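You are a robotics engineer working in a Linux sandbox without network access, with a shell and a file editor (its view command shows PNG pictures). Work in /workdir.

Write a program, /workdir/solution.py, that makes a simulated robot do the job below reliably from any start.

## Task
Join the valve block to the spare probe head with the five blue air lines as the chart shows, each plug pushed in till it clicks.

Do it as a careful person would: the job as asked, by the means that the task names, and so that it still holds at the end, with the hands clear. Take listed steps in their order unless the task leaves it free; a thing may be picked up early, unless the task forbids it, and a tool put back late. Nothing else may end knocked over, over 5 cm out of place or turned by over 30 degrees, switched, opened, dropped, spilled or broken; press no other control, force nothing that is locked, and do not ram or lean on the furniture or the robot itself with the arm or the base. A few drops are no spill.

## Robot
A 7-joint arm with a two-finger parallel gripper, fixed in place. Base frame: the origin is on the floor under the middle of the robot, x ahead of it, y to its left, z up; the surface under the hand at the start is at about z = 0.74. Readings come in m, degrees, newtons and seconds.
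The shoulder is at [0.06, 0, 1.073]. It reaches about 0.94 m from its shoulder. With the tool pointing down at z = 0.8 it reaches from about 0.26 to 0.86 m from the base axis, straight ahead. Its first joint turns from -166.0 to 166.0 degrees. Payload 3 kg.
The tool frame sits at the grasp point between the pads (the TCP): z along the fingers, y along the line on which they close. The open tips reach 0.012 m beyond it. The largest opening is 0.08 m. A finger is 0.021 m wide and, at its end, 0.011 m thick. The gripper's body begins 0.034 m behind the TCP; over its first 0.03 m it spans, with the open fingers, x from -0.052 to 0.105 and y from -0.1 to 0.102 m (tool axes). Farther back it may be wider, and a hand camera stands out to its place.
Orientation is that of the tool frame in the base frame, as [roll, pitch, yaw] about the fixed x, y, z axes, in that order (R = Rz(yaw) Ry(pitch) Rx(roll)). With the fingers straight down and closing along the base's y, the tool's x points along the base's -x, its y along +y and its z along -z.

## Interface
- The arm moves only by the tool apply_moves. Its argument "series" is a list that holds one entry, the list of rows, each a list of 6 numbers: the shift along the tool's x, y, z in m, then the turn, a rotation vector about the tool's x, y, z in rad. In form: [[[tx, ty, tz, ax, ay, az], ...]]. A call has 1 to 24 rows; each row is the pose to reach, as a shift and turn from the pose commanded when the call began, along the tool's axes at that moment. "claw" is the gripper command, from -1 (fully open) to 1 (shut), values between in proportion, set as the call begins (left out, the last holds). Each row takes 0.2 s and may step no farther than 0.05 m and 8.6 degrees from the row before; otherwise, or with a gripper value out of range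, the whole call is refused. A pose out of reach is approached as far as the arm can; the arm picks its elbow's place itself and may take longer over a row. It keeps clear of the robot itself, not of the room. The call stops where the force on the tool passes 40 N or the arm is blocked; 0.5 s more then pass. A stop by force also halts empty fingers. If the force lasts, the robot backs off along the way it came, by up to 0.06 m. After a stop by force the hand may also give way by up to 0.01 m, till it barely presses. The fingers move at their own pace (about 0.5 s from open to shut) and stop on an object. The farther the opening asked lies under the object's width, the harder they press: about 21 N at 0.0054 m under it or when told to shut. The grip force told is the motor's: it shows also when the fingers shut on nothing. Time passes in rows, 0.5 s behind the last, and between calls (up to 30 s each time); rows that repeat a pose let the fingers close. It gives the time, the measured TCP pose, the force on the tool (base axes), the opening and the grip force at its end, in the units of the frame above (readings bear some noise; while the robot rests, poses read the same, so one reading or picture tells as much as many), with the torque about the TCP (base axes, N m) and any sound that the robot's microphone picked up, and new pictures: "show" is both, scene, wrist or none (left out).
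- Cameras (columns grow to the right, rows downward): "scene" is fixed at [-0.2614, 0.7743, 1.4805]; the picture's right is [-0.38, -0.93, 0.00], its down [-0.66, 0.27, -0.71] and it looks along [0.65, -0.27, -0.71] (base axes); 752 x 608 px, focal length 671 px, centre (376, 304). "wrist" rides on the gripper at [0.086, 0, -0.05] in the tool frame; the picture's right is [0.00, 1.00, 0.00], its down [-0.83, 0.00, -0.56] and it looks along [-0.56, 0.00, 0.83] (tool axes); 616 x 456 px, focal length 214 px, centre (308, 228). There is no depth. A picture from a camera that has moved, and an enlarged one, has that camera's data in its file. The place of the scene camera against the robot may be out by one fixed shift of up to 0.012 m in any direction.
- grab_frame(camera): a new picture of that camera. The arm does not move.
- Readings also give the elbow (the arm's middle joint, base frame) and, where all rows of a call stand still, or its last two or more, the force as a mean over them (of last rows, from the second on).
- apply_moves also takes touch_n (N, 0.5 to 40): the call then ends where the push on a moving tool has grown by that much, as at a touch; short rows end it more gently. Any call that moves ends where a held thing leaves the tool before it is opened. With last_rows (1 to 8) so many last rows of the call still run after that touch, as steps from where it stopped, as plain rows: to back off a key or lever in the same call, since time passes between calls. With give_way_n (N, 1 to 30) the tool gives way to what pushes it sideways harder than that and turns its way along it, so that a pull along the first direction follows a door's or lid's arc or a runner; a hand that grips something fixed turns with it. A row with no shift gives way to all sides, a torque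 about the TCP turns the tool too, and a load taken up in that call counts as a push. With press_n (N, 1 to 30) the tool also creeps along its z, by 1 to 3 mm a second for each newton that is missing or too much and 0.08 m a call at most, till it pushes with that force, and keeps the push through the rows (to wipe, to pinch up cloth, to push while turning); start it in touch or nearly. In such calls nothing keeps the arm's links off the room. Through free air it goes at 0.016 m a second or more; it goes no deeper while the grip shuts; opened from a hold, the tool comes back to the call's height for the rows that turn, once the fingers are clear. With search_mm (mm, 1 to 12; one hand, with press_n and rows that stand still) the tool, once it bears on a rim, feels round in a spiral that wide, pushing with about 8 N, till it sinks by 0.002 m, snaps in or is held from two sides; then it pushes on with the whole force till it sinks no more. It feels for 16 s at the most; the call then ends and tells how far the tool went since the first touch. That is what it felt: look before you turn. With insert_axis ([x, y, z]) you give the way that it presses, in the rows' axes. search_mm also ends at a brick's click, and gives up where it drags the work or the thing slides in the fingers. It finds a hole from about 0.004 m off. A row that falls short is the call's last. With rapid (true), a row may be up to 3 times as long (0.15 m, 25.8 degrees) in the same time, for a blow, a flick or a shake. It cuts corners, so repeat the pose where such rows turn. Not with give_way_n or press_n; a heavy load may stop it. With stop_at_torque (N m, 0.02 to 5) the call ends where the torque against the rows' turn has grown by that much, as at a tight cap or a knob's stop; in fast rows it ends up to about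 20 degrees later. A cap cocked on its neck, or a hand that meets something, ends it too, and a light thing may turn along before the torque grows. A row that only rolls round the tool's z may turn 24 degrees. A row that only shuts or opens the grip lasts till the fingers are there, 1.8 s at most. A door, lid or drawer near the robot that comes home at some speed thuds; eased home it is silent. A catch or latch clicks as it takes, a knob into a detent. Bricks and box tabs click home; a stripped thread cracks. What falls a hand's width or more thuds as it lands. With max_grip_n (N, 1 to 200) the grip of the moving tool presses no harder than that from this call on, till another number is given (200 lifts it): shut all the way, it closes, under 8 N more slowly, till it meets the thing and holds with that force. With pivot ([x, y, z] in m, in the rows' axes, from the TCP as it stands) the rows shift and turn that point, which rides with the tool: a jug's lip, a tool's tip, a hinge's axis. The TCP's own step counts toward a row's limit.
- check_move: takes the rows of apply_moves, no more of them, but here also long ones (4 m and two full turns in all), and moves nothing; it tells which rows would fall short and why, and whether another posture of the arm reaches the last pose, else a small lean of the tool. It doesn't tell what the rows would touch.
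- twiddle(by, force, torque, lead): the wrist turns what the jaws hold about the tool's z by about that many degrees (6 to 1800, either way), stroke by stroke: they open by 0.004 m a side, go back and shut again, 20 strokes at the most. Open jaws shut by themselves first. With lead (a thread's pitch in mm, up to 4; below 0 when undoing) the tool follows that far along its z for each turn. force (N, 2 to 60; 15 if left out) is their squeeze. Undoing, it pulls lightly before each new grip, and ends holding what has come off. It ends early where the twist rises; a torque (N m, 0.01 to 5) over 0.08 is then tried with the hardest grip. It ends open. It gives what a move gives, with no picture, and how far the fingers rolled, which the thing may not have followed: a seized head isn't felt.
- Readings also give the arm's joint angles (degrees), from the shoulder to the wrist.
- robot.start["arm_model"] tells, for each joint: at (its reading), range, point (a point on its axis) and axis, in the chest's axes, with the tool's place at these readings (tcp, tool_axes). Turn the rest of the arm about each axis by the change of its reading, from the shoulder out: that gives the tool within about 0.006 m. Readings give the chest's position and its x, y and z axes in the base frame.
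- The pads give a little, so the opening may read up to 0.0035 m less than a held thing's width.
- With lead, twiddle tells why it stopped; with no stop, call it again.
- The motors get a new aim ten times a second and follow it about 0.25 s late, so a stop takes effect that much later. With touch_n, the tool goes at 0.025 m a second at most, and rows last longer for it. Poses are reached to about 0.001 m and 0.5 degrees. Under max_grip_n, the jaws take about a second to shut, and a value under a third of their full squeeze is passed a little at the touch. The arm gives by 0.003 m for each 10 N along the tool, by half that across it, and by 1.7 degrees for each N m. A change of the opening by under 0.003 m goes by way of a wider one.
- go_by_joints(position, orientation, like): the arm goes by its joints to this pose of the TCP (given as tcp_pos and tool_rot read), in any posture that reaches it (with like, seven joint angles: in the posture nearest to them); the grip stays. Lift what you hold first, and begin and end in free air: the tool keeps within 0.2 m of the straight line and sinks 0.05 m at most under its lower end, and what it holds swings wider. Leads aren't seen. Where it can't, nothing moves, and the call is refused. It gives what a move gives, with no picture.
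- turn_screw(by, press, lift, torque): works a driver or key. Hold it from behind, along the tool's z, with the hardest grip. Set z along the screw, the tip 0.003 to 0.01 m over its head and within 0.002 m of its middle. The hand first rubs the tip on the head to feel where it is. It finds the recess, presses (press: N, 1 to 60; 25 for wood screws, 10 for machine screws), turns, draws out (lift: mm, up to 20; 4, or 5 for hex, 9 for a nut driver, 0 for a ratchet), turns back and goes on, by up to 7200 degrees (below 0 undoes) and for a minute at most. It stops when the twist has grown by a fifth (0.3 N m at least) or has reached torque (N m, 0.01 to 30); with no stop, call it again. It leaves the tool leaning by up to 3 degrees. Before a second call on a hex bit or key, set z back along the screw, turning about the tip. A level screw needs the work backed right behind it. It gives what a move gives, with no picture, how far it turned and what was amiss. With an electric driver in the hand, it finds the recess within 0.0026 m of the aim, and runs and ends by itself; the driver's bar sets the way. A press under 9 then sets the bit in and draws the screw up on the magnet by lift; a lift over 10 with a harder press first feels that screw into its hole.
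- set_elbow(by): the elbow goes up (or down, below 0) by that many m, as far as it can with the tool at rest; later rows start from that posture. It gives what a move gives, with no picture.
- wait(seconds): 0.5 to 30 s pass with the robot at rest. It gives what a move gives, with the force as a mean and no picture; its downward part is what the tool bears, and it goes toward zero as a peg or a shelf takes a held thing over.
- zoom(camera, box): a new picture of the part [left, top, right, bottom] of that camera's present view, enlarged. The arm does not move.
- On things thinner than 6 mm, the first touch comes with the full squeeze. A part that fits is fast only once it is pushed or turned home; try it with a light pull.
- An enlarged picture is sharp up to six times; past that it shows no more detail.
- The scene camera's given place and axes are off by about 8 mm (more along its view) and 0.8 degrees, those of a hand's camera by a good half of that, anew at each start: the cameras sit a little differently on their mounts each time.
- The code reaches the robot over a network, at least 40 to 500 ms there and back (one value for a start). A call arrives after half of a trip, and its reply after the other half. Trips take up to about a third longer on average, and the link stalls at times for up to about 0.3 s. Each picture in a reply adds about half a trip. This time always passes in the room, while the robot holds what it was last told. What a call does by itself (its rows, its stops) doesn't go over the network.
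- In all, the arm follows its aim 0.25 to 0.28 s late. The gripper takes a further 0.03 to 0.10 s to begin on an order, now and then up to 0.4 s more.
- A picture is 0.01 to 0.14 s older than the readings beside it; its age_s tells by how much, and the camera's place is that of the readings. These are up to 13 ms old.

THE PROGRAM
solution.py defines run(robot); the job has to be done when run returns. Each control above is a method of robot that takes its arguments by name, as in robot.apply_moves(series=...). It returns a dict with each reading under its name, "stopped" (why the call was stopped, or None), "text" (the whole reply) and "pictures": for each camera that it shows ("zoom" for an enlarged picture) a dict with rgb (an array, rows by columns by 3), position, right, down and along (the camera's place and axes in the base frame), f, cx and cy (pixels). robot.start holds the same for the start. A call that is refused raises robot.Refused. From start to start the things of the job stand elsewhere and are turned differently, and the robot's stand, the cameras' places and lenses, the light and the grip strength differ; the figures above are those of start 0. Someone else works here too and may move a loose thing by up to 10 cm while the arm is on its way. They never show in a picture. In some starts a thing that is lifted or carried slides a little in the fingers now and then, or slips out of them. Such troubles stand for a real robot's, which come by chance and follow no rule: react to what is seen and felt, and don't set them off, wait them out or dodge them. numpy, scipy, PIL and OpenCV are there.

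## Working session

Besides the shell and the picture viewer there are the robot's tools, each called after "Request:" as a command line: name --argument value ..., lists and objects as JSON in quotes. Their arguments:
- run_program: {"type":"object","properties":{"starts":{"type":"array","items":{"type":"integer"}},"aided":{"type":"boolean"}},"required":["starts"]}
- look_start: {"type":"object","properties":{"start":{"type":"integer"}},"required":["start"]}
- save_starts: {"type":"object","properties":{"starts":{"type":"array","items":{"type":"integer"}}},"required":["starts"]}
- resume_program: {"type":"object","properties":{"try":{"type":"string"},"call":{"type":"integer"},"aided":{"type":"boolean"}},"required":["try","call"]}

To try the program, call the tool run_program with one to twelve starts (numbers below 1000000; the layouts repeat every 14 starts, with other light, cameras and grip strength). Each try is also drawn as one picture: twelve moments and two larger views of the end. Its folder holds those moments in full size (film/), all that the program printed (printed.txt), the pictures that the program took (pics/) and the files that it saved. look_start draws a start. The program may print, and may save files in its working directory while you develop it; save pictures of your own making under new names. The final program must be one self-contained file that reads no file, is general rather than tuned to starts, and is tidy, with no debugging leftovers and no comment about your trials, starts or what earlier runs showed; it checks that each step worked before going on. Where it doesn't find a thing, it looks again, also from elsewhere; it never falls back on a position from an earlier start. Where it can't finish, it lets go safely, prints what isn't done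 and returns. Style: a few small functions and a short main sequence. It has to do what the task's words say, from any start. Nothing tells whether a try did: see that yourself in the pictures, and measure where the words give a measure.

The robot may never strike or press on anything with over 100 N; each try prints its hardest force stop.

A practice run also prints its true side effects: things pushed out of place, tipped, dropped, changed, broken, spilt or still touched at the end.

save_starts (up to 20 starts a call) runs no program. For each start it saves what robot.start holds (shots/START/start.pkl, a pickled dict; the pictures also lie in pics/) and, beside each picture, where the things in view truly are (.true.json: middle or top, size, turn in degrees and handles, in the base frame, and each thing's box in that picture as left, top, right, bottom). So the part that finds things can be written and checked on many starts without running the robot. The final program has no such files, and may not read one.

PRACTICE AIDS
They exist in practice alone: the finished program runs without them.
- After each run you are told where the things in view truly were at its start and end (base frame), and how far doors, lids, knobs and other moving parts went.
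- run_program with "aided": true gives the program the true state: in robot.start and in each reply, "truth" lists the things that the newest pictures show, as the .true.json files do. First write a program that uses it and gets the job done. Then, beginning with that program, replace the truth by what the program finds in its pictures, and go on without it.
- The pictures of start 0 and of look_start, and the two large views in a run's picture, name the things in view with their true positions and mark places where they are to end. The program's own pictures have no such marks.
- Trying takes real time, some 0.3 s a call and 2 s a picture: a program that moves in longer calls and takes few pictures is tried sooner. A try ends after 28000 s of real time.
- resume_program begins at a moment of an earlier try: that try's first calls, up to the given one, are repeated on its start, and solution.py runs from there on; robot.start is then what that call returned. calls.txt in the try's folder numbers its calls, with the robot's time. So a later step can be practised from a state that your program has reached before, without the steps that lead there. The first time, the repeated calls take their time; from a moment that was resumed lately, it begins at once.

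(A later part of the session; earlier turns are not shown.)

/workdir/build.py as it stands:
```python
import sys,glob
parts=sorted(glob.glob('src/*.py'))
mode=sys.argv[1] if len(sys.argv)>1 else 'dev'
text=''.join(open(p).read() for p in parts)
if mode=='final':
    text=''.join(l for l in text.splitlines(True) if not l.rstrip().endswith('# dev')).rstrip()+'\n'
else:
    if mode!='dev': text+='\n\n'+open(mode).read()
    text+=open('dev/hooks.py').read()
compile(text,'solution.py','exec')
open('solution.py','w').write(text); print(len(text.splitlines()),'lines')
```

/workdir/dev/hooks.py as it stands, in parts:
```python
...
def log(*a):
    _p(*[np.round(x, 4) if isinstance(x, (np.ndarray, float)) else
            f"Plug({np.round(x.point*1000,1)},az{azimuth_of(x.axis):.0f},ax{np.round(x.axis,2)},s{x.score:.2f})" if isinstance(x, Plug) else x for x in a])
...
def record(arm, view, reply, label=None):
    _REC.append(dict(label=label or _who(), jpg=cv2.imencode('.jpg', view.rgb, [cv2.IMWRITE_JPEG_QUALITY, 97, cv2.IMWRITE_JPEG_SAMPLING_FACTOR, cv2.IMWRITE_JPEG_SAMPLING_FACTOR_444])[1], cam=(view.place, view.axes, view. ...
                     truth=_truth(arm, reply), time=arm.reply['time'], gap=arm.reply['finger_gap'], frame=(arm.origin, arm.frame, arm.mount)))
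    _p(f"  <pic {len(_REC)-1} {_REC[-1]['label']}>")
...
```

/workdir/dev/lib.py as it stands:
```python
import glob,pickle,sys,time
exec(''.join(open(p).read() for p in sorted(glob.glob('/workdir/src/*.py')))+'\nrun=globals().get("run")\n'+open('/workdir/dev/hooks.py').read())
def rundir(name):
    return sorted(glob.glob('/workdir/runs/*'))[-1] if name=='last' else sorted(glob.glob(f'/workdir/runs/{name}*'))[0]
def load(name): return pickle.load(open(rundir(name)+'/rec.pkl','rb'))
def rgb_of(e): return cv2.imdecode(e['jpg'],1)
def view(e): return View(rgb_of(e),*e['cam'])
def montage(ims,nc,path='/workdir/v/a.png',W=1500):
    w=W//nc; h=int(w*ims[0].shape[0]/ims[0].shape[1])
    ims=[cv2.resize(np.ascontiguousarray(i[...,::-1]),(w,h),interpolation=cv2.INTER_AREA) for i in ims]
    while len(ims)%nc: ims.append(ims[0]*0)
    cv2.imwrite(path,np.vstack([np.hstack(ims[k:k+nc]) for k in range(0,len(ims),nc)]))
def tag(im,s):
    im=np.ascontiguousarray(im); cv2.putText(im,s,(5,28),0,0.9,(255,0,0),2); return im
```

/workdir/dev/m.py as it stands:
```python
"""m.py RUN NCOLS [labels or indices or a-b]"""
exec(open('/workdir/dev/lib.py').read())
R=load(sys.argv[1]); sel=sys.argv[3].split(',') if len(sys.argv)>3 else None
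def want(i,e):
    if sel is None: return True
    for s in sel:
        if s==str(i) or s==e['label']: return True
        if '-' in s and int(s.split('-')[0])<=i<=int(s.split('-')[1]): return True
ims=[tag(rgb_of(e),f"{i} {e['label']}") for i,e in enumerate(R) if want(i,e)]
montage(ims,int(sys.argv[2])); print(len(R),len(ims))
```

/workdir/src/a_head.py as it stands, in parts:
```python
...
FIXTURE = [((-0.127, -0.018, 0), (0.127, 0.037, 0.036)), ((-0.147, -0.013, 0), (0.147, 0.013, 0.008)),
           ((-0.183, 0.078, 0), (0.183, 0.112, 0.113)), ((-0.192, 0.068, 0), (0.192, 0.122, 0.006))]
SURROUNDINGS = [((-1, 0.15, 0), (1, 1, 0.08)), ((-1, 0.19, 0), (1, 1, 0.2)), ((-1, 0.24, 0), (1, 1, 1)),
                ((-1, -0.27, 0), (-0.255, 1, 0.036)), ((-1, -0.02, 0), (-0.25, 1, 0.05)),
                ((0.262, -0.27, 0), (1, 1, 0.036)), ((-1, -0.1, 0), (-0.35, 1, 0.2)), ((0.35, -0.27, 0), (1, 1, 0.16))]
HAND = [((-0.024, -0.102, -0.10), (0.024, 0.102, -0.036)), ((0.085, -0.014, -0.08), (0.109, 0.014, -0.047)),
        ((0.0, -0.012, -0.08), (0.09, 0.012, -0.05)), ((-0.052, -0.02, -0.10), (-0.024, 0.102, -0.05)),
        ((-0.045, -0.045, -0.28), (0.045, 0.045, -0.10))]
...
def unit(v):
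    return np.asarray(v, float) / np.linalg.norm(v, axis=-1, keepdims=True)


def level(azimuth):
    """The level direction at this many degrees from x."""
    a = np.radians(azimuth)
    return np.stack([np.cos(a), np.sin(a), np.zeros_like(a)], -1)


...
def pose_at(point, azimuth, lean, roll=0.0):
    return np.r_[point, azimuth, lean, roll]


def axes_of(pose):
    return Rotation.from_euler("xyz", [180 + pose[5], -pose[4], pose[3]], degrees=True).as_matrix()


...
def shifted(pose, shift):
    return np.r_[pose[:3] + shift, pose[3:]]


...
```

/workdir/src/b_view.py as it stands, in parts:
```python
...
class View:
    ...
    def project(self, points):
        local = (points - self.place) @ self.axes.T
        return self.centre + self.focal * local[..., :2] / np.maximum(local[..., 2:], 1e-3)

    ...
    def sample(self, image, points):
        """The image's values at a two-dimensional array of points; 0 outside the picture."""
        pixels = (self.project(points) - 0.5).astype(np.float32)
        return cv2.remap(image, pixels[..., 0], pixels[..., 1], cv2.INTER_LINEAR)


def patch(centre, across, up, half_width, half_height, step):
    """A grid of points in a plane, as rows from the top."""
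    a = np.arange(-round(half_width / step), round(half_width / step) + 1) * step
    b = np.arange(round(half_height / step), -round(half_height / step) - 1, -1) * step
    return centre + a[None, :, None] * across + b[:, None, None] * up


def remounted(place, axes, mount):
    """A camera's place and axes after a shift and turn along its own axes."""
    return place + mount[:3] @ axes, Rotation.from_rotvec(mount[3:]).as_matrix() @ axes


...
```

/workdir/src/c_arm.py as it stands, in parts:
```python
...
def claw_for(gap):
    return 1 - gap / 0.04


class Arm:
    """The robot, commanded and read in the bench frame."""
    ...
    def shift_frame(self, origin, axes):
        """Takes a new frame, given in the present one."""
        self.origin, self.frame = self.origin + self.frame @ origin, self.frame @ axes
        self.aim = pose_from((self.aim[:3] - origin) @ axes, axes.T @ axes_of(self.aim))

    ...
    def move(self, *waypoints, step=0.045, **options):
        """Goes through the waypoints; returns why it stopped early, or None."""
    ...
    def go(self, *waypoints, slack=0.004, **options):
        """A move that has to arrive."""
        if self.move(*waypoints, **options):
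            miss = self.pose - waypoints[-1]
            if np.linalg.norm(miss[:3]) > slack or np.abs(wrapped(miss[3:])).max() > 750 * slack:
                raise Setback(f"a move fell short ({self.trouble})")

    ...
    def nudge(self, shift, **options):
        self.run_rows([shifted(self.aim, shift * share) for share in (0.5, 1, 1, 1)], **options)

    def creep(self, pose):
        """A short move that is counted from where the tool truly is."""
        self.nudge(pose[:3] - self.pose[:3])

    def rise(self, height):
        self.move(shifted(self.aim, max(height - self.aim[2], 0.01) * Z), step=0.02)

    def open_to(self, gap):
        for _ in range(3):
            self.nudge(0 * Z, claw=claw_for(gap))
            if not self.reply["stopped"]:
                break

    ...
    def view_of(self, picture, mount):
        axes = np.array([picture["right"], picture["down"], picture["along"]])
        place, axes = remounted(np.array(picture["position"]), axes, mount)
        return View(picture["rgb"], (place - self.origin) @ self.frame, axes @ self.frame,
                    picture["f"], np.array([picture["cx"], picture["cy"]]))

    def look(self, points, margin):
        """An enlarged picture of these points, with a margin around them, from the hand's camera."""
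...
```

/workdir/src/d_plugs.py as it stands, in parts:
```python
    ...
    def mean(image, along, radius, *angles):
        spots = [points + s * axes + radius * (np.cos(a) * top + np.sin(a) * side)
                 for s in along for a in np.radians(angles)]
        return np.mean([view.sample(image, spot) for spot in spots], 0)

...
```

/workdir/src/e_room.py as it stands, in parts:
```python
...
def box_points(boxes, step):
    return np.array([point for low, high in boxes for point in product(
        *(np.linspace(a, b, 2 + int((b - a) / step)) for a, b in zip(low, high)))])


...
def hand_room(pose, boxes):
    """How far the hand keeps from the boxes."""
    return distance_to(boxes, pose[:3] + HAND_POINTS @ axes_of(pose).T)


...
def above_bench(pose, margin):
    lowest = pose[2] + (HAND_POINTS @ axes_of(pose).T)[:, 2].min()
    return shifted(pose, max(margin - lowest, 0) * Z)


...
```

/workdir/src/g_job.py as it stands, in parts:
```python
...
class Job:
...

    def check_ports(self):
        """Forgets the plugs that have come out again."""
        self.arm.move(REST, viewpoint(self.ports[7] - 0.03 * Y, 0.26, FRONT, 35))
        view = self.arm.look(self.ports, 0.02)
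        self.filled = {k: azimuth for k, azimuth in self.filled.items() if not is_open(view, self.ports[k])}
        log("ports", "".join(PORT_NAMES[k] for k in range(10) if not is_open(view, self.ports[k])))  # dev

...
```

```bash
cd /workdir && cat > /tmp/t20.py <<'E'
exec(open('/workdir/dev/lib.py').read())
R=load('015_start16'); print(R[12]['frame'])
boxes=FIXTURE+SURROUNDINGS
for az in (-170,-155,-140,-125,-110):
  for lean in (-20,-10,0,15,30,45):
    print(az,lean,[round(1000*hand_room(above_bench(pose_at([-0.186,0.007,0.006],az,lean,roll),0.002),boxes)) for roll in (-24,-12,0,12,24)])
print('alley')
for v in (0.05,0.056,0.062):
  for lean in (-45,-35,-25,-15,0):
    print(v,lean,[round(1000*hand_room(pose_at([-0.1,v,z],-90,lean),boxes)) for z in (0.015,0.02,0.03,0.04,0.05,0.07)])
print('+90')
for v in (0.04,0.05,0.056,0.062):
  for lean in (0,15,30,45):
    print(v,lean,[round(1000*hand_room(pose_at([-0.1,v,z],90,lean),boxes)) for z in (0.015,0.02,0.03,0.04,0.05,0.07)])
E
python /tmp/t20.py
```

```text
(array([0.19333435, 0.61268584, 0.73960838]), array([[ 0.7070204 ,  0.70719316,  0.        ],
       [-0.70719316,  0.7070204 ,  0.        ],
       [ 0.        ,  0.        ,  1.        ]]), array([-0.0008651 ,  0.00155398, -0.00041962, -0.00119266,  0.004155  ,  0.00269108]))
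-170 -20 [0, 0, 0, 0, 0]
-170 -10 [4, 0, 0, 0, 0]
-170 0 [0, 0, 0, 0, 0]
-170 15 [0, 0, 0, 0, 0]
-170 30 [0, 0, 0, 0, 0]
-170 45 [0, 0, 0, 0, 0]
-155 -20 [0, 0, 0, 0, 0]
-155 -10 [2, 0, 0, 0, 0]
-155 0 [0, 0, 0, 0, 0]
-155 15 [0, 0, 0, 0, 0]
-155 30 [0, 0, 0, 0, 0]
-155 45 [0, 0, 0, 0, 0]
-140 -20 [0, 0, 0, 0, 0]
-140 -10 [7, 8, 0, 0, 0]
-140 0 [1, 0, 0, 0, 0]
-140 15 [0, 0, 0, 0, 0]
-140 30 [0, 0, 0, 0, 0]
-140 45 [0, 0, 0, 0, 0]
-125 -20 [4, 0, 0, 0, 0]
-125 -10 [0, 10, 0, 0, 0]
-125 0 [0, 4, 0, 0, 0]
-125 15 [0, 0, 0, 0, 0]
-125 30 [0, 0, 0, 0, 0]
-125 45 [0, 0, 0, 0, 0]
-110 -20 [0, 7, 0, 0, 0]
-110 -10 [0, 3, 0, 0, 0]
-110 0 [0, 0, 0, 0, 0]
-110 15 [0, 0, 0, 0, 0]
-110 30 [0, 0, 0, 0, 0]
-110 45 [0, 0, 0, 0, 0]
alley
0.05 -45 [0, 0, 0, 2, 9, 12]
0.05 -35 [0, 0, 0, 5, 8, 13]
0.05 -25 [0, 0, 0, 2, 5, 13]
0.05 -15 [0, 0, 0, 0, 0, 14]
0.05 0 [0, 0, 0, 0, 0, 4]
0.056 -45 [0, 0, 0, 4, 6, 6]
0.056 -35 [0, 0, 4, 7, 7, 7]
0.056 -25 [0, 0, 0, 0, 4, 7]
0.056 -15 [0, 0, 0, 0, 0, 8]
0.056 0 [0, 0, 0, 0, 0, 0]
0.062 -45 [0, 0, 0, 0, 0, 0]
0.062 -35 [0, 0, 1, 1, 1, 1]
0.062 -25 [0, 0, 0, 0, 1, 1]
0.062 -15 [0, 0, 0, 0, 0, 2]
0.062 0 [0, 0, 0, 0, 0, 0]
+90
0.04 0 [0, 0, 0, 0, 0, 7]
0.04 15 [0, 0, 0, 0, 0, 19]
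0.04 30 [0, 0, 0, 0, 0, 18]
0.04 45 [0, 0, 0, 0, 4, 19]
0.05 0 [0, 0, 0, 0, 0, 4]
0.05 15 [0, 0, 0, 0, 0, 14]
0.05 30 [0, 0, 0, 1, 9, 13]
0.05 45 [0, 0, 0, 2, 9, 12]
0.056 0 [0, 0, 0, 0, 0, 0]
0.056 15 [0, 0, 0, 0, 0, 8]
0.056 30 [0, 0, 0, 0, 7, 7]
0.056 45 [0, 0, 0, 3, 6, 6]
0.062 0 [0, 0, 0, 0, 0, 0]
0.062 15 [0, 0, 0, 0, 0, 2]
0.062 30 [0, 0, 0, 0, 1, 1]
0.062 45 [0, 0, 0, 0, 0, 0]
```

```bash
cd /workdir && cat > dev/resume.py <<'E'
def resumed(robot, origin, frame, mount):
    robot.start.setdefault("pictures", {})
    robot.start["pictures"]["wrist"] = robot.grab_frame(camera="wrist")["pictures"]["wrist"]
    robot.start["pictures"]["scene"] = robot.grab_frame(camera="scene")["pictures"]["scene"]
    arm = Arm(robot)
    arm.shift_frame(np.array(origin), np.array(frame))
    arm.mount = np.array(mount)
    return arm
def scene_at(arm, point, half=75):
    c = arm.view_of(arm.robot.start['pictures']['scene'], np.zeros(6))
    px = c.project(np.array(point))
    r = arm.robot.zoom(camera='scene', box=[int(v) for v in np.r_[px - [half, half * 0.8], px + [half, half * 0.8]]])
    record(arm, arm.view_of(r['pictures']['zoom'], np.zeros(6)), r, 'sc')
E
cat dev/resume.py > dev/e6.py; cat >> dev/e6.py <<'E'
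def run(robot):
    arm = resumed(robot, [0.19333435, 0.61268584, 0.73960838], [[0.7070204, 0.70719316, 0], [-0.70719316, 0.7070204, 0], [0, 0, 1.]], [-0.0008651, 0.00155398, -0.00041962, -0.00119266, 0.004155, 0.00269108])
    scene_at(arm, [-0.03, 0.03, 0], 90)
    arm.nudge(0.004 * Z)
    for k in range(14):
        arm.nudge(0.002 * level(175))
        if np.linalg.norm(arm.force) > 25 or arm.gap < 0.008: break
    scene_at(arm, [-0.03, 0.03, 0], 90)
    arm.look(np.array([-0.12, 0.02, 0]), 0.06)
E
python build.py dev/e6.py
```

```text
1150 lines
```

Request:
resume_program --try "015_start16" --call 30

```text
start 16: the program ran to its end; ended at 70 s after 20 calls; force stops 0; side effects: al line5 a is still touched; picture: runs/017_start16/film.png
truly, at the start (base frame, m): blue air line middle [0.003, 0.46, 0.743]; air line plug middle [-0.117, 0.579, 0.746], turned 132.0 degrees; air line plug middle [0.119, 0.338, 0.746], turned 127.0 degrees; blue air line middle [0.07, 0.468, 0.743]; air line plug middle [-0.042, 0.594, 0.746], turned 129.0 degrees; air line plug middle [0.177, 0.338, 0.746], turned 123.0 degrees; blue air line middle [0.043, 0.537, 0.743]; air line plug middle [-0.075, 0.658, 0.746], turned 132.0 degrees; air line plug middle [0.157, 0.413, 0.746], turned 126.0 degrees; blue air line middle [0.099, 0.558, 0.743]; air line plug middle [-0.028, 0.669, 0.746], turned 136.0 degrees; air line plug middle [0.222, 0.442, 0.746], turned 130.0 degrees; blue air line middle [0.196, 0.651, 0.743]; air line plug middle [0.061, 0.753, 0.746], turned 31.0 degrees; air line plug middle [0.327, 0.545, 0.747], turned -77.0 degrees; spring retainer middle [-0.144, 0.653, 0.757], turned -45.0 degrees
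truly, at the end (base frame, m): blue air line middle [0.003, 0.46, 0.743]; air line plug middle [0.119, 0.338, 0.746], turned 127.0 degrees; blue air line middle [0.07, 0.468, 0.743]; air line plug middle [0.177, 0.338, 0.746], turned 123.0 degrees; blue air line middle [0.043, 0.537, 0.743]; air line plug middle [0.157, 0.413, 0.746], turned 126.0 degrees; blue air line middle [0.099, 0.558, 0.743]; air line plug middle [-0.028, 0.669, 0.746], turned 136.0 degrees; air line plug middle [0.222, 0.442, 0.746], turned 130.0 degrees; blue air line middle [0.196, 0.652, 0.743]; air line plug middle [0.064, 0.77, 0.748], turned -98.0 degrees; air line plug middle [0.327, 0.545, 0.746], turned 157.0 degrees; rocker shaft middle [0.004, 0.866, 0.753], turned -45.0 degrees; valve bridge middle [-0.116, 0.774, 0.748], turned -41.0 degrees; valve bridge middle [-0.152, 0.809, 0.748], turned -49.0 degrees; spring retainer middle [-0.225, 0.734, 0.757], turned -45.0 degrees
real time 103
```

```bash
cd /workdir && cut -c1-110 runs/017_start16/log.txt; python dev/m.py 017 2
```

```text
  <pic 0 sc>
  [50 run] [-193.6    5.2   22.7] [30  0 12] miss 0.8 0.0 F [ 1.8 -0.2 -0.3] gap 11.7 q [70, 61, 26, 80, -42, 
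  [51 run] [-195.1    5.5   21.6] [30  0 12] miss 1.9 0.1 F [ 3.8  0.3 -0.7] gap 11.7 q [70, 61, 26, 79, -42, 
  [52 run] [-195.8    5.9   21.4] [30  0 12] miss 2.6 0.2 F [ 4.9  0.  -0.7] gap 11.7 q [70, 61, 26, 79, -42, 
  [54 run] [-196.8    6.7   20.6] [30  0 12] miss 3.9 0.2 F [ 6.4  0.3 -0.9] gap 11.7 q [70, 62, 26, 78, -42, 
  [56 run] [-198.     6.8   20.4] [30  0 12] miss 4.7 0.3 F [ 8.7  0.3 -1.2] gap 11.7 q [71, 62, 26, 78, -42, 
  [57 run] [-198.6    7.7   20.9] [30  0 12] miss 5.7 0.4 F [10.5  0.9 -1.2] gap 11.7 q [71, 62, 26, 77, -42, 
  [58 run] [-199.7    7.4   20. ] [30  0 12] miss 6.8 0.5 F [12.3  0.5 -1.3] gap 11.7 q [71, 62, 26, 77, -41, 
  [60 run] [-200.3    8.2   19.8] [30  0 12] miss 8.2 0.5 F [13.2  0.9 -1.4] gap 11.7 q [71, 62, 26, 77, -41, 
  [61 run] [-201.4    9.    19.9] [29  0 12] miss 9.0 0.7 F [16.2  1.  -0.4] gap 11.8 q [71, 63, 26, 76, -41, 
  [62 run] [-203.9   10.8   19.9] [29  1 12] miss 9.2 0.6 F [17.3  1.6 -0.4] gap 11.7 q [72, 63, 26, 75, -41, 
  [64 run] [-204.9   10.4   19.6] [29  1 12] miss 9.9 0.7 F [18.4  2.3 -1.5] gap 11.7 q [72, 63, 26, 75, -41, 
  [65 run] [-206.9   11.4   20.1] [29  1 12] miss 10.0 0.7 F [18.   2.2 -1. ] gap 11.7 q [72, 64, 26, 74, -41,
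  [67 run] [-208.8   10.8   20.5] [29  1 12] miss 9.6 0.7 F [17.7  2.  -1.2] gap 11.7 q [72, 64, 26, 74, -41, 
  [68 run] [-210.2   11.1   20.3] [29  1 12] miss 10.3 0.7 F [18.8  2.6 -1.2] gap 11.7 q [72, 64, 26, 73, -41,
  [70 run] [-212.3   11.8   20.4] [29  1 12] miss 10.4 0.8 F [18.6  2.7 -1.5] gap 11.8 q [73, 64, 26, 72, -41,
  <pic 1 sc>
  <pic 2 run>
3 3
```

View /workdir/v/a.png

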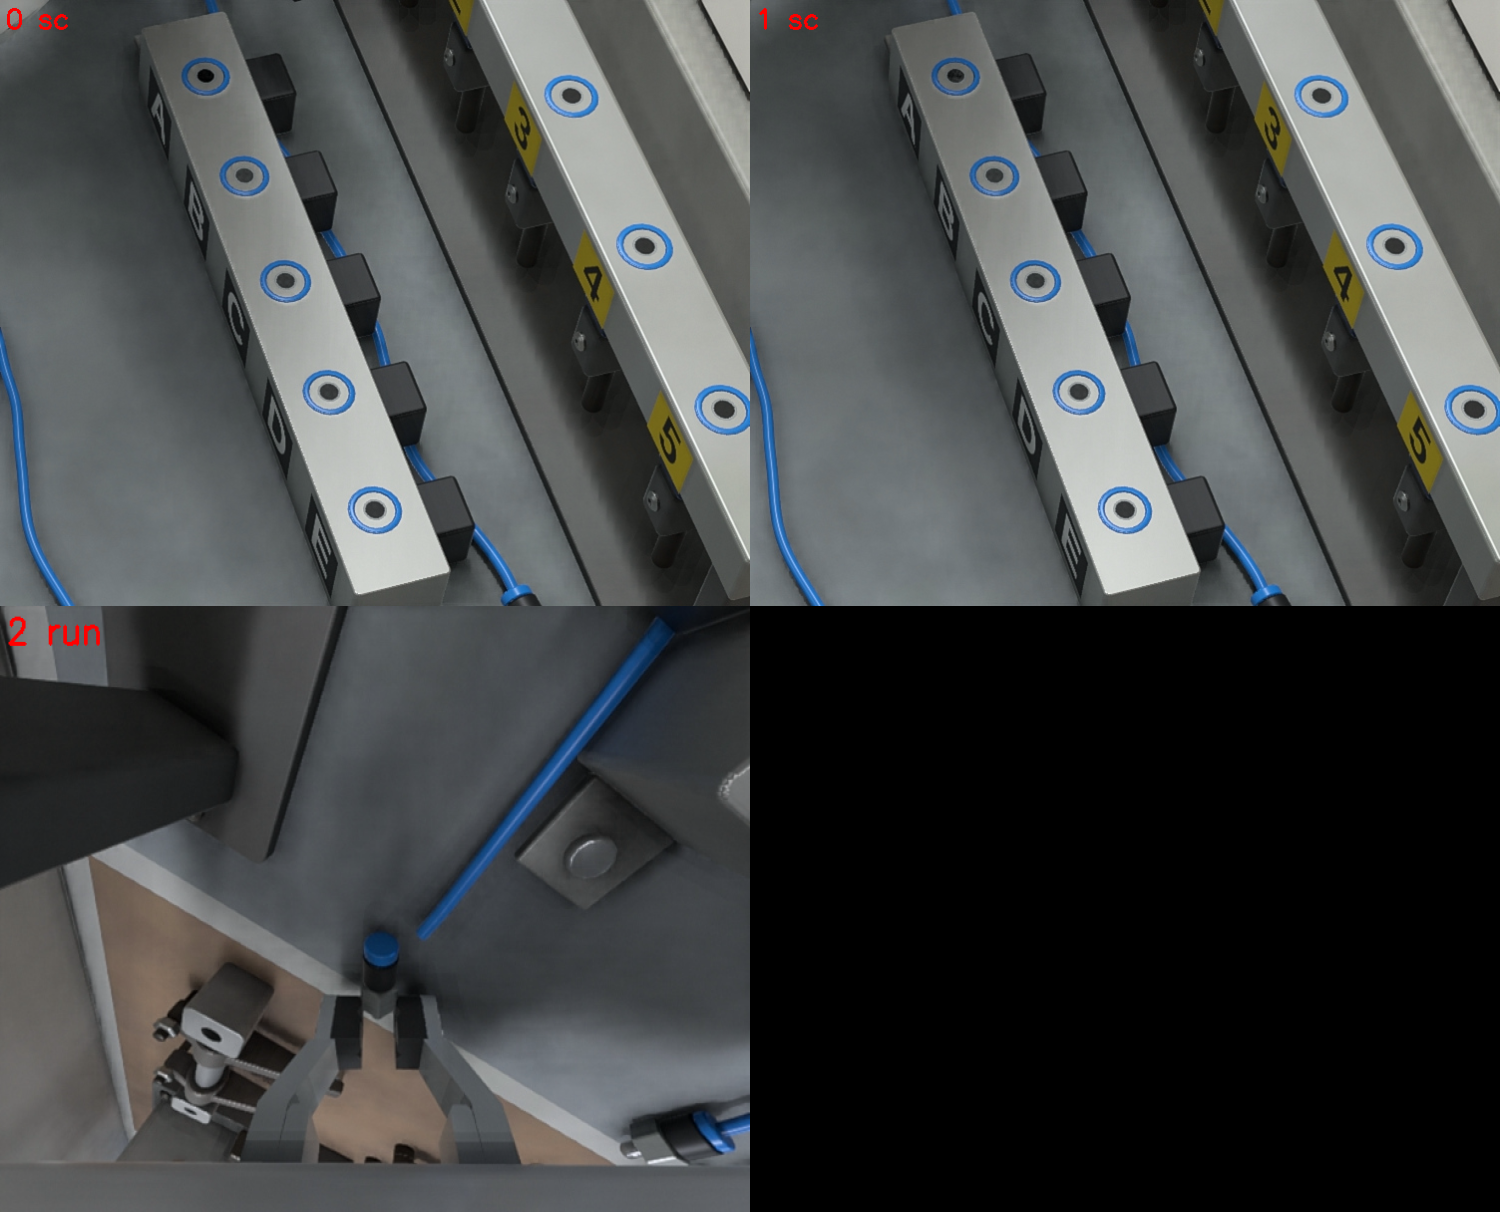

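```bash
cd /workdir && cat > /tmp/t21.py <<'E'
exec(open('/workdir/dev/lib.py').read())
boxes=FIXTURE+SURROUNDINGS
global HAND_POINTS
FING=[((-0.0105, -0.018, -0.008), (0.0105, 0.018, 0.012)), ((-0.0105, -0.033, -0.036), (0.0105, 0.033, -0.008))]
HAND_POINTS=box_points(HAND+FING,0.012)
for u in (-0.19,-0.17,-0.15,-0.12,-0.05):
  for z in (0.018,0.03,0.042,0.055):
    best=[]
    for az,lean,roll in product(range(0,121,15),(0,15,30,45,55),(-20,0,20)):
        ok=[v for v in np.arange(0.02,0.09,0.005) if hand_room(pose_at([u,v,z],az,lean,roll),boxes)>0.003]
        if ok: best.append((round(max(ok),3),az,lean,roll))
    print(u,z,sorted(best)[::-1][:4])
E
time python /tmp/t21.py
```

```text
-0.19 0.018 [(np.float64(0.05), 15, 15, 20), (np.float64(0.03), 30, 15, 20), (np.float64(0.025), 105, 0, 0), (np.float64(0.02), 30, 0, 20)]
-0.19 0.03 [(np.float64(0.05), 15, 15, 20), (np.float64(0.04), 45, 30, 20), (np.float64(0.035), 105, 15, 0), (np.float64(0.035), 15, 15, 0)]
-0.19 0.042 [(np.float64(0.055), 45, 45, 20), (np.float64(0.055), 45, 30, 20), (np.float64(0.055), 30, 30, 20), (np.float64(0.05), 90, 30, 0)]
-0.19 0.055 [(np.float64(0.06), 75, 55, 0), (np.float64(0.06), 75, 45, 0), (np.float64(0.06), 75, 30, 20), (np.float64(0.06), 75, 30, 0)]
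-0.17 0.018 [(np.float64(0.045), 15, 30, 20), (np.float64(0.04), 30, 30, 20), (np.float64(0.025), 30, 15, 20), (np.float64(0.02), 45, 30, 20)]
-0.17 0.03 [(np.float64(0.05), 30, 30, 20), (np.float64(0.045), 15, 30, 20), (np.float64(0.04), 45, 45, 20), (np.float64(0.035), 45, 30, 20)]
-0.17 0.042 [(np.float64(0.05), 90, 30, 0), (np.float64(0.05), 45, 45, 20), (np.float64(0.05), 45, 30, 20), (np.float64(0.05), 30, 45, 20)]
-0.17 0.055 [(np.float64(0.055), 105, 55, 0), (np.float64(0.055), 90, 55, 0), (np.float64(0.055), 90, 45, 0), (np.float64(0.055), 90, 30, 0)]
-0.15 0.018 []
-0.15 0.03 []
-0.15 0.042 [(np.float64(0.05), 105, 45, 0), (np.float64(0.05), 90, 30, 0), (np.float64(0.05), 30, 55, 20), (np.float64(0.05), 30, 45, 20)]
-0.15 0.055 [(np.float64(0.055), 120, 55, -20), (np.float64(0.055), 105, 55, 0), (np.float64(0.055), 90, 55, 0), (np.float64(0.055), 90, 45, 0)]
-0.12 0.018 []
-0.12 0.03 []
-0.12 0.042 [(np.float64(0.055), 90, 45, 0), (np.float64(0.055), 90, 45, -20), (np.float64(0.05), 105, 45, 0), (np.float64(0.05), 90, 30, 0)]
-0.12 0.055 [(np.float64(0.055), 105, 55, 0), (np.float64(0.055), 105, 45, -20), (np.float64(0.055), 105, 30, -20), (np.float64(0.055), 90, 55, 0)]
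-0.05 0.018 []
-0.05 0.03 []
-0.05 0.042 [(np.float64(0.055), 90, 45, 0), (np.float64(0.05), 90, 30, 0)]
-0.05 0.055 [(np.float64(0.055), 105, 55, 0), (np.float64(0.055), 105, 45, -20), (np.float64(0.055), 105, 30, -20), (np.float64(0.055), 90, 55, 0)]
real	2m23.110s
user	2m21.108s
sys	0m0.197s
```

```bash
cd /workdir && cat dev/resume.py > dev/e6.py; cat >> dev/e6.py <<'E'
def run(robot):
    arm = resumed(robot, [0.19333435, 0.61268584, 0.73960838], [[0.7070204, 0.70719316, 0], [-0.70719316, 0.7070204, 0], [0, 0, 1.]], [-0.0008651, 0.00155398, -0.00041962, -0.00119266, 0.004155, 0.00269108])
    arm.nudge(0.004 * Z)
    stages = [[-0.188, 0.02, 0.024, 25, 15, 18], [-0.186, 0.035, 0.026, 22, 22, 20], [-0.188, 0.048, 0.028, 20, 22, 20],
              [-0.18, 0.052, 0.042, 45, 38, 20], [-0.17, 0.052, 0.048, 75, 45, 0], [-0.16, 0.052, 0.046, 90, 45, 0]]
    for s in stages:
        arm.move(np.array(s), step=0.003)
        arm.look(np.array([-0.1, 0.03, 0]), 0.07)
        if np.linalg.norm(arm.force) > 20 or arm.gap < 0.008: break
    scene_at(arm, [-0.03, 0.03, 0], 90)
E
python build.py dev/e6.py
```

```text
1151 lines
```

Request:
resume_program --try "015_start16" --call 30

```text
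start 16: the program ran to its end; ended at 56 s after 10 calls; force stops 0; side effects: al line5 a is still touched; picture: runs/018_start16/film.png
truly, at the start (base frame, m): blue air line middle [0.003, 0.46, 0.743]; air line plug middle [-0.117, 0.579, 0.746], turned 132.0 degrees; air line plug middle [0.119, 0.338, 0.746], turned 127.0 degrees; blue air line middle [0.07, 0.468, 0.743]; air line plug middle [-0.042, 0.594, 0.746], turned 129.0 degrees; air line plug middle [0.177, 0.338, 0.746], turned 123.0 degrees; blue air line middle [0.043, 0.537, 0.743]; air line plug middle [-0.075, 0.658, 0.746], turned 132.0 degrees; air line plug middle [0.157, 0.413, 0.746], turned 126.0 degrees; blue air line middle [0.099, 0.558, 0.743]; air line plug middle [-0.028, 0.669, 0.746], turned 136.0 degrees; air line plug middle [0.222, 0.442, 0.746], turned 130.0 degrees; blue air line middle [0.196, 0.651, 0.743]; air line plug middle [0.061, 0.753, 0.746], turned 31.0 degrees; air line plug middle [0.327, 0.545, 0.747], turned -77.0 degrees; spring retainer middle [-0.144, 0.653, 0.757], turned -45.0 degrees
truly, at the end (base frame, m): blue air line middle [0.003, 0.46, 0.743]; air line plug middle [0.119, 0.338, 0.746], turned 127.0 degrees; blue air line middle [0.07, 0.468, 0.743]; air line plug middle [0.177, 0.338, 0.746], turned 123.0 degrees; blue air line middle [0.043, 0.537, 0.743]; air line plug middle [-0.075, 0.658, 0.746], turned 132.0 degrees; air line plug middle [0.157, 0.413, 0.746], turned 126.0 degrees; blue air line middle [0.099, 0.558, 0.743]; air line plug middle [-0.028, 0.669, 0.746], turned 136.0 degrees; air line plug middle [0.222, 0.442, 0.746], turned 130.0 degrees; blue air line middle [0.199, 0.655, 0.742]; air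 line plug middle [0.108, 0.78, 0.753], turned -104.0 degrees; air line plug middle [0.333, 0.557, 0.748], turned 70.0 degrees; rocker shaft middle [0.004, 0.866, 0.753], turned -45.0 degrees; air line chart middle [0.388, 0.791, 0.953], turned -45.0 degrees; valve gear leaflet middle [0.055, 1.115, 0.953], turned -45.0 degrees
real time 29
```

```bash
cd /workdir && cut -c1-110 runs/018_start16/log.txt; python dev/m.py 018 3
```

```text
  [49 run] [-193.9    5.1   22.4] [30  0 12] miss 1.2 0.1 F [ 2.  -0.1 -0.3] gap 11.7 q [70, 61, 26, 80, -42, 
  [51 run] [-189.    19.3   22.9] [25 15 18] miss 1.7 0.2 F [ 0.4  0.4 -0.4] gap 11.7 q [81, 60, 15, 76, -50, 
  <pic 0 run>
  [54 run] [-186.    34.5   24.5] [22 22 20] miss 1.6 0.3 F [ 1.9 -1.2 -0.3] gap 11.7 q [85, 63, 11, 70, -52, 
  <pic 1 run>
  [56 run] [-188.6   46.8   27.8] [20 22 20] miss 1.4 0.5 F [-0.1 -0.4  0.5] gap 0.0 q [85, 65, 12, 64, -50, 5
  <pic 2 run>
  <pic 3 sc>
4 4
```

View /workdir/v/a.png

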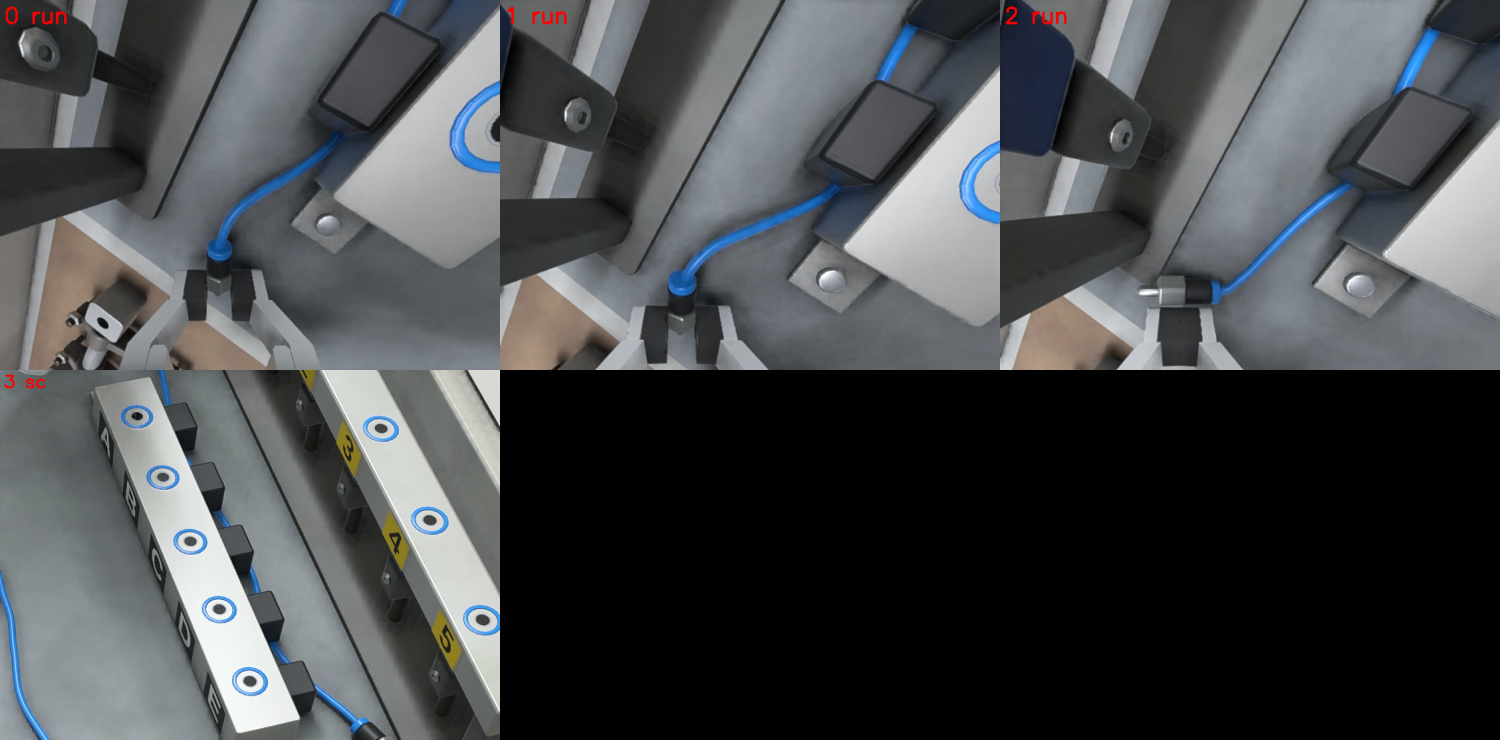

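```bash
cd /workdir && cat > /tmp/t20.py <<'E'
exec(open('/workdir/dev/lib.py').read())
boxes=FIXTURE+SURROUNDINGS
for az in (20,30,40,50,60):
  for lean in (0,10,20,30):
    out=[]
    for roll in (0,5,10):
        pose=above_bench(pose_at([-0.185,0.0075,0.006],az,lean,roll),0.0)
        pose=above_bench(shifted(pose_at([-0.185,0.0075,0.006],az,lean,roll),-0.005*axes_of(pose)[:,2]),0)
        out.append((round(pose[2]*1000),round(1000*hand_room(pose,boxes))))
    print(az,lean,out)
E
python /tmp/t20.py
```

```text
20 0 [(12, 3), (14, 2), (16, 3)]
20 10 [(14, 1), (16, 6), (18, 12)]
20 20 [(15, 0), (17, 0), (19, 1)]
20 30 [(16, 0), (18, 0), (19, 0)]
30 0 [(12, 0), (14, 8), (16, 12)]
30 10 [(14, 0), (16, 4), (18, 12)]
30 20 [(15, 0), (17, 0), (19, 1)]
30 30 [(16, 0), (18, 0), (19, 0)]
40 0 [(12, 0), (14, 0), (16, 0)]
40 10 [(14, 0), (16, 0), (18, 4)]
40 20 [(15, 0), (17, 0), (19, 5)]
40 30 [(16, 0), (18, 0), (19, 0)]
50 0 [(12, 0), (14, 0), (16, 0)]
50 10 [(14, 0), (16, 0), (18, 0)]
50 20 [(15, 0), (17, 0), (19, 3)]
50 30 [(16, 0), (18, 0), (19, 0)]
60 0 [(12, 0), (14, 0), (16, 0)]
60 10 [(14, 0), (16, 0), (18, 0)]
60 20 [(15, 0), (17, 0), (19, 0)]
60 30 [(16, 0), (18, 0), (19, 0)]
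```

```bash
cd /workdir && cat dev/resume.py > dev/e6.py; cat >> dev/e6.py <<'E'
def run(robot):
    arm = resumed(robot, [0.19333435, 0.61268584, 0.73960838], [[0.7070204, 0.70719316, 0], [-0.70719316, 0.7070204, 0], [0, 0, 1.]], [-0.0008651, 0.00155398, -0.00041962, -0.00119266, 0.004155, 0.00269108])
    grasp = pose_at([-0.183, 0.0085, 0.0135], 24, 0, 4)
    arm.go(shifted(grasp, 0.05 * Z), step=0.015, claw=claw_for(0.024))
    arm.go(shifted(grasp, 0.021 * Z), step=0.015)
    arm.creep(shifted(grasp, 0.017 * Z))
    arm.move(shifted(arm.aim, (grasp - arm.pose)[:3] - 0.001 * Z), step=0.0015, touch_n=4)
    arm.open_to(0)
    arm.nudge(0.006 * Z)
    arm.look(np.array([-0.14, 0.03, 0]), 0.06)
    stages = [[-0.18, 0.02, 0.024, 25, 15, 18], [-0.177, 0.035, 0.026, 22, 22, 20], [-0.175, 0.046, 0.028, 20, 26, 20]]
    for s in stages:
        arm.move(np.array(s), step=0.003)
    for k in range(12):
        arm.nudge(0.002 * level(175))
        if np.linalg.norm(arm.force) > 18 or arm.gap < 0.008: break
        if k % 4 == 0: arm.look(np.array([-0.12, 0.03, 0]), 0.07)
    arm.look(np.array([-0.12, 0.03, 0]), 0.07)
    scene_at(arm, [-0.03, 0.03, 0], 90)
E
python build.py dev/e6.py
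```

```text
1160 lines
```

Request:
resume_program --try "015_start16" --call 26

```text
start 16: the program ran to its end; ended at 56 s after 15 calls; force stops 1, the hardest at 40 N; side effects: none; picture: runs/019_start16/film.png
truly, at the start (base frame, m): blue air line middle [0.003, 0.46, 0.743]; air line plug middle [-0.117, 0.579, 0.746], turned 132.0 degrees; air line plug middle [0.119, 0.338, 0.746], turned 127.0 degrees; blue air line middle [0.07, 0.468, 0.743]; air line plug middle [-0.042, 0.594, 0.746], turned 129.0 degrees; air line plug middle [0.177, 0.338, 0.746], turned 123.0 degrees; blue air line middle [0.043, 0.537, 0.743]; air line plug middle [-0.075, 0.658, 0.746], turned 132.0 degrees; air line plug middle [0.157, 0.413, 0.746], turned 126.0 degrees; blue air line middle [0.099, 0.558, 0.743]; air line plug middle [-0.028, 0.669, 0.746], turned 136.0 degrees; air line plug middle [0.222, 0.442, 0.746], turned 130.0 degrees; blue air line middle [0.196, 0.651, 0.743]; air line plug middle [0.061, 0.753, 0.746], turned 31.0 degrees; air line plug middle [0.327, 0.545, 0.747], turned -77.0 degrees; spring retainer middle [-0.144, 0.653, 0.757], turned -45.0 degrees
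truly, at the end (base frame, m): blue air line middle [0.003, 0.46, 0.743]; air line plug middle [0.119, 0.338, 0.746], turned 127.0 degrees; blue air line middle [0.07, 0.468, 0.743]; air line plug middle [0.177, 0.338, 0.746], turned 123.0 degrees; blue air line middle [0.043, 0.537, 0.743]; air line plug middle [-0.075, 0.658, 0.746], turned 132.0 degrees; air line plug middle [0.157, 0.413, 0.746], turned 126.0 degrees; blue air line middle [0.099, 0.558, 0.743]; air line plug middle [-0.028, 0.669, 0.746], turned 136.0 degrees; air line plug middle [0.222, 0.442, 0.746], turned 130.0 degrees; blue air line middle [0.196, 0.651, 0.743]; air line plug middle [0.064, 0.757, 0.747], turned 135.0 degrees; air line plug middle [0.327, 0.545, 0.746], turned -89.0 degrees; rocker shaft middle [0.004, 0.866, 0.753], turned -45.0 degrees; air line chart middle [0.388, 0.791, 0.953], turned -45.0 degrees; valve gear leaflet middle [0.055, 1.115, 0.953], turned -45.0 degrees
real time 60
```

```bash
cd /workdir && cut -c1-100 runs/019_start16/log.txt; python dev/m.py 019 3
```

```text
  [41 run] [-184.7    8.8   64.5] [24  0  4] miss 2.0 0.3 F [-0.7 -1.7  1.4] gap 24.0 q [68, 59, 29,
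  [42 run] [-191.1    6.3   47.1] [25  2  7] miss 15.1 3.4 F [ -6.2 -12.2  18.9] gap 24.0 q [71, 60,
  [44 creep] [-189.3    3.4   31.9] [26  3  9] miss 21.3 4.8 F [-11.3 -20.7  21.6] gap 24.0 q [72, 6
  [45 run] [-189.4    4.3   30.4] [26  4 10] miss 39.7 5.6 F [-0.6 -0.8  1. ] gap 24.0 q [72, 60, 24
  [47 run] [-188.9    4.4   30.4] [26  4  9] miss 0.5 0.5 F [-0.5 -1.7  0.6] gap 0.0 q [72, 60, 24, 
  [48 run] [-188.9    5.    36.1] [26  3  9] miss 0.8 0.7 F [ 0.  -0.1 -0.5] gap 0.0 q [72, 59, 25, 
  <pic 0 run>
  [50 run] [-181.8   17.2   28.8] [25 13 16] miss 5.8 2.4 F [1.5 0.1 1.5] gap 0.1 q [78, 58, 17, 78,
  [53 run] [-177.1   35.3   25.7] [22 22 20] miss 0.5 0.3 F [-0.4  0.7 -0.4] gap 0.0 q [84, 61, 11, 
  [54 run] [-176.3   45.1   29. ] [20 26 20] miss 1.9 0.4 F [-2.7 -1.6 -0.4] gap 0.0 q [86, 64, 10, 
  [56 run] [-177.7   46.4   28.8] [20 26 20] miss 1.1 0.4 F [-1.4 -1.4  0.8] gap 0.0 q [86, 64, 10, 
  <pic 1 run>
  <pic 2 sc>
3 3
```

View /workdir/v/a.png

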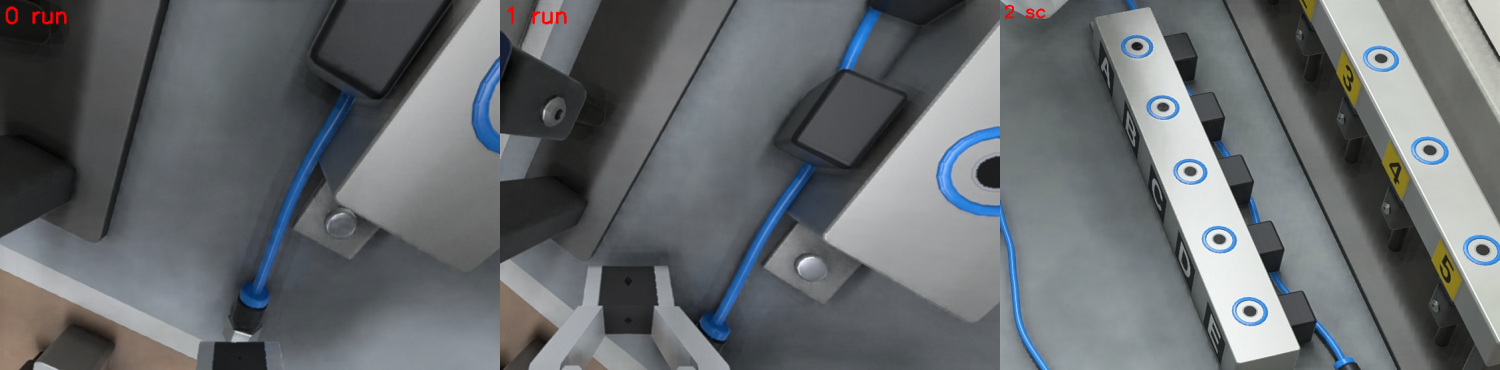

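```bash
cd /workdir && cat > /tmp/t22.py <<'E'
exec(open('/workdir/dev/lib.py').read())
R=load('015_start20')
ims=[]
for i,e in enumerate(R):
    if e['label']=='check_ports' or i in (9,10):
        v=view(e)
        for c in (-0.16,0.16):
            g=patch(np.array([c,0.095,0.112]),X,Y,0.05,0.04,0.0002)
            im=np.ascontiguousarray(v.sample(v.rgb,g))
            if im.mean()<20: continue
            for x in (-0.183,0.183): 
                k=int((x-c+0.05)/0.0002); cv2.line(im,(k,0),(k,400),(255,0,0),1)
            for y in (0.078,0.112):
                k=int((0.135-y)/0.0002); cv2.line(im,(0,k),(500,k),(255,0,0),1)
            ims.append(tag(im,str(i)))
montage(ims[:6],3)
E
python /tmp/t22.py; python - <<'E'
import json
t=json.load(open('/workdir/shots/2/pics/000_scene.true.json'))
print([ (x['name'],x.get('size')) for x in (t['things'] if isinstance(t,dict) else t)][15:])
E
```

```text
[('spring retainer', [0.027, 0.026, 0.009])]
```

View /workdir/v/a.png

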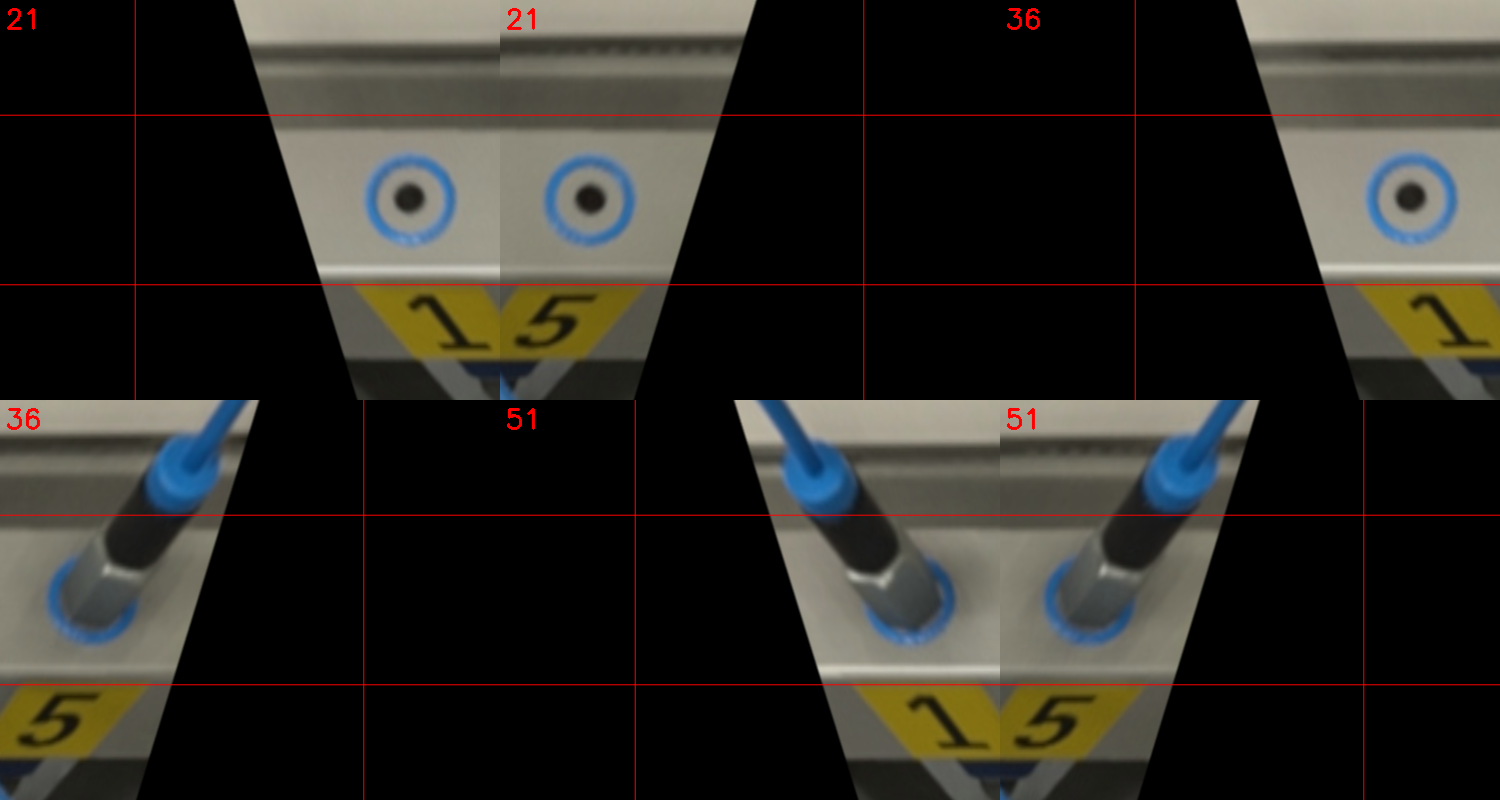

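```bash
cd /workdir && cat > /tmp/t22.py <<'E'
exec(open('/workdir/dev/lib.py').read())
R=load('015_start16')
o,f,m=R[12]['frame']
ims=[]
for i in (1,2,3,4,5,6,25,32):
        e=R[i]; v=view(e)
        o0,f0,_=e['frame']
        v.place=((o0+f0@v.place)-o)@f; v.axes=v.axes@f0.T@f
        if i<5: v.place,v.axes=remounted(v.place,v.axes,m)
        for c in (-0.16,0.16):
            g=patch(np.array([c,0.095,0.112]),X,Y,0.05,0.04,0.0002)
            im=np.ascontiguousarray(v.sample(v.rgb,g))
            if (im.max(2)>0).mean()<0.8: continue
            for x in (-0.183,0.183): 
                k=int((x-c+0.05)/0.0002); cv2.line(im,(k,0),(k,400),(255,0,0),1)
            for y in (0.078,0.112):
                k=int((0.135-y)/0.0002); cv2.line(im,(0,k),(500,k),(255,0,0),1)
            ims.append(tag(im,str(i)))
montage(ims[:8],4)
E
python /tmp/t22.py
```

```text
(no output)
```

View /workdir/v/a.png

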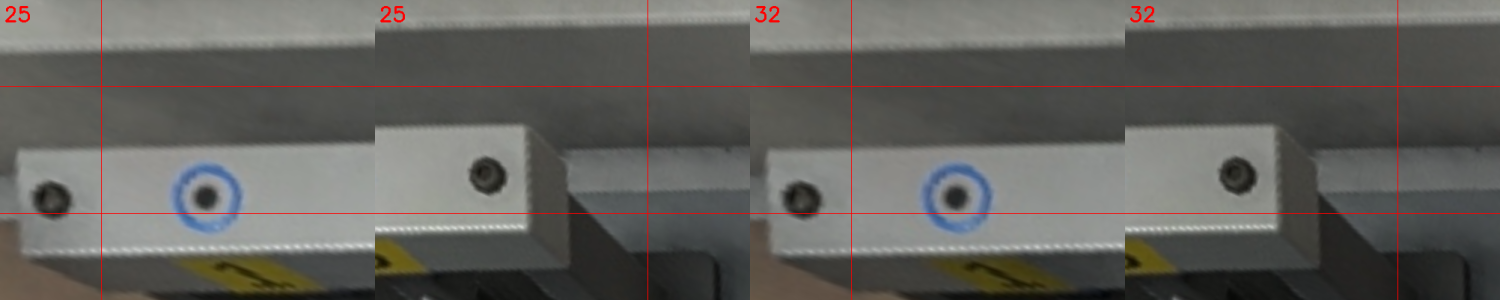

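```bash
cd /workdir && cat dev/resume.py > dev/e6.py; cat >> dev/e6.py <<'E'
def run(robot):
    arm = resumed(robot, [0.19333435, 0.61268584, 0.73960838], [[0.7070204, 0.70719316, 0], [-0.70719316, 0.7070204, 0], [0, 0, 1.]], [-0.0008651, 0.00155398, -0.00041962, -0.00119266, 0.004155, 0.00269108])
    def report():
        arm.nudge(0 * Z)
        a = axes_of(arm.pose); F = arm.force @ a; M = (np.array(arm.reply["moment"]) @ arm.frame) @ a
        r0 = np.cross(F, M) / (F @ F)
        log("F", F, "M", M, "r0", r0, "dir", unit(F), "corner", (np.array([-0.178, 0.081, 0.112]) - arm.pose[:3]) @ a)
    for pose in (pose_at([-0.183, 0.0085, 0.09], 24, 0, 4), pose_at([-0.183, 0.0085, 0.09], 5, 0, 0)):
        arm.go(pose, step=0.01)
        arm.move(shifted(pose, -0.05 * Z), step=0.002, touch_n=12)
        report()
        scene_at(arm, [-0.17, 0.05, 0.11], 60)
        arm.rise(0.1)
E
python build.py dev/e6.py
```

```text
1154 lines
```

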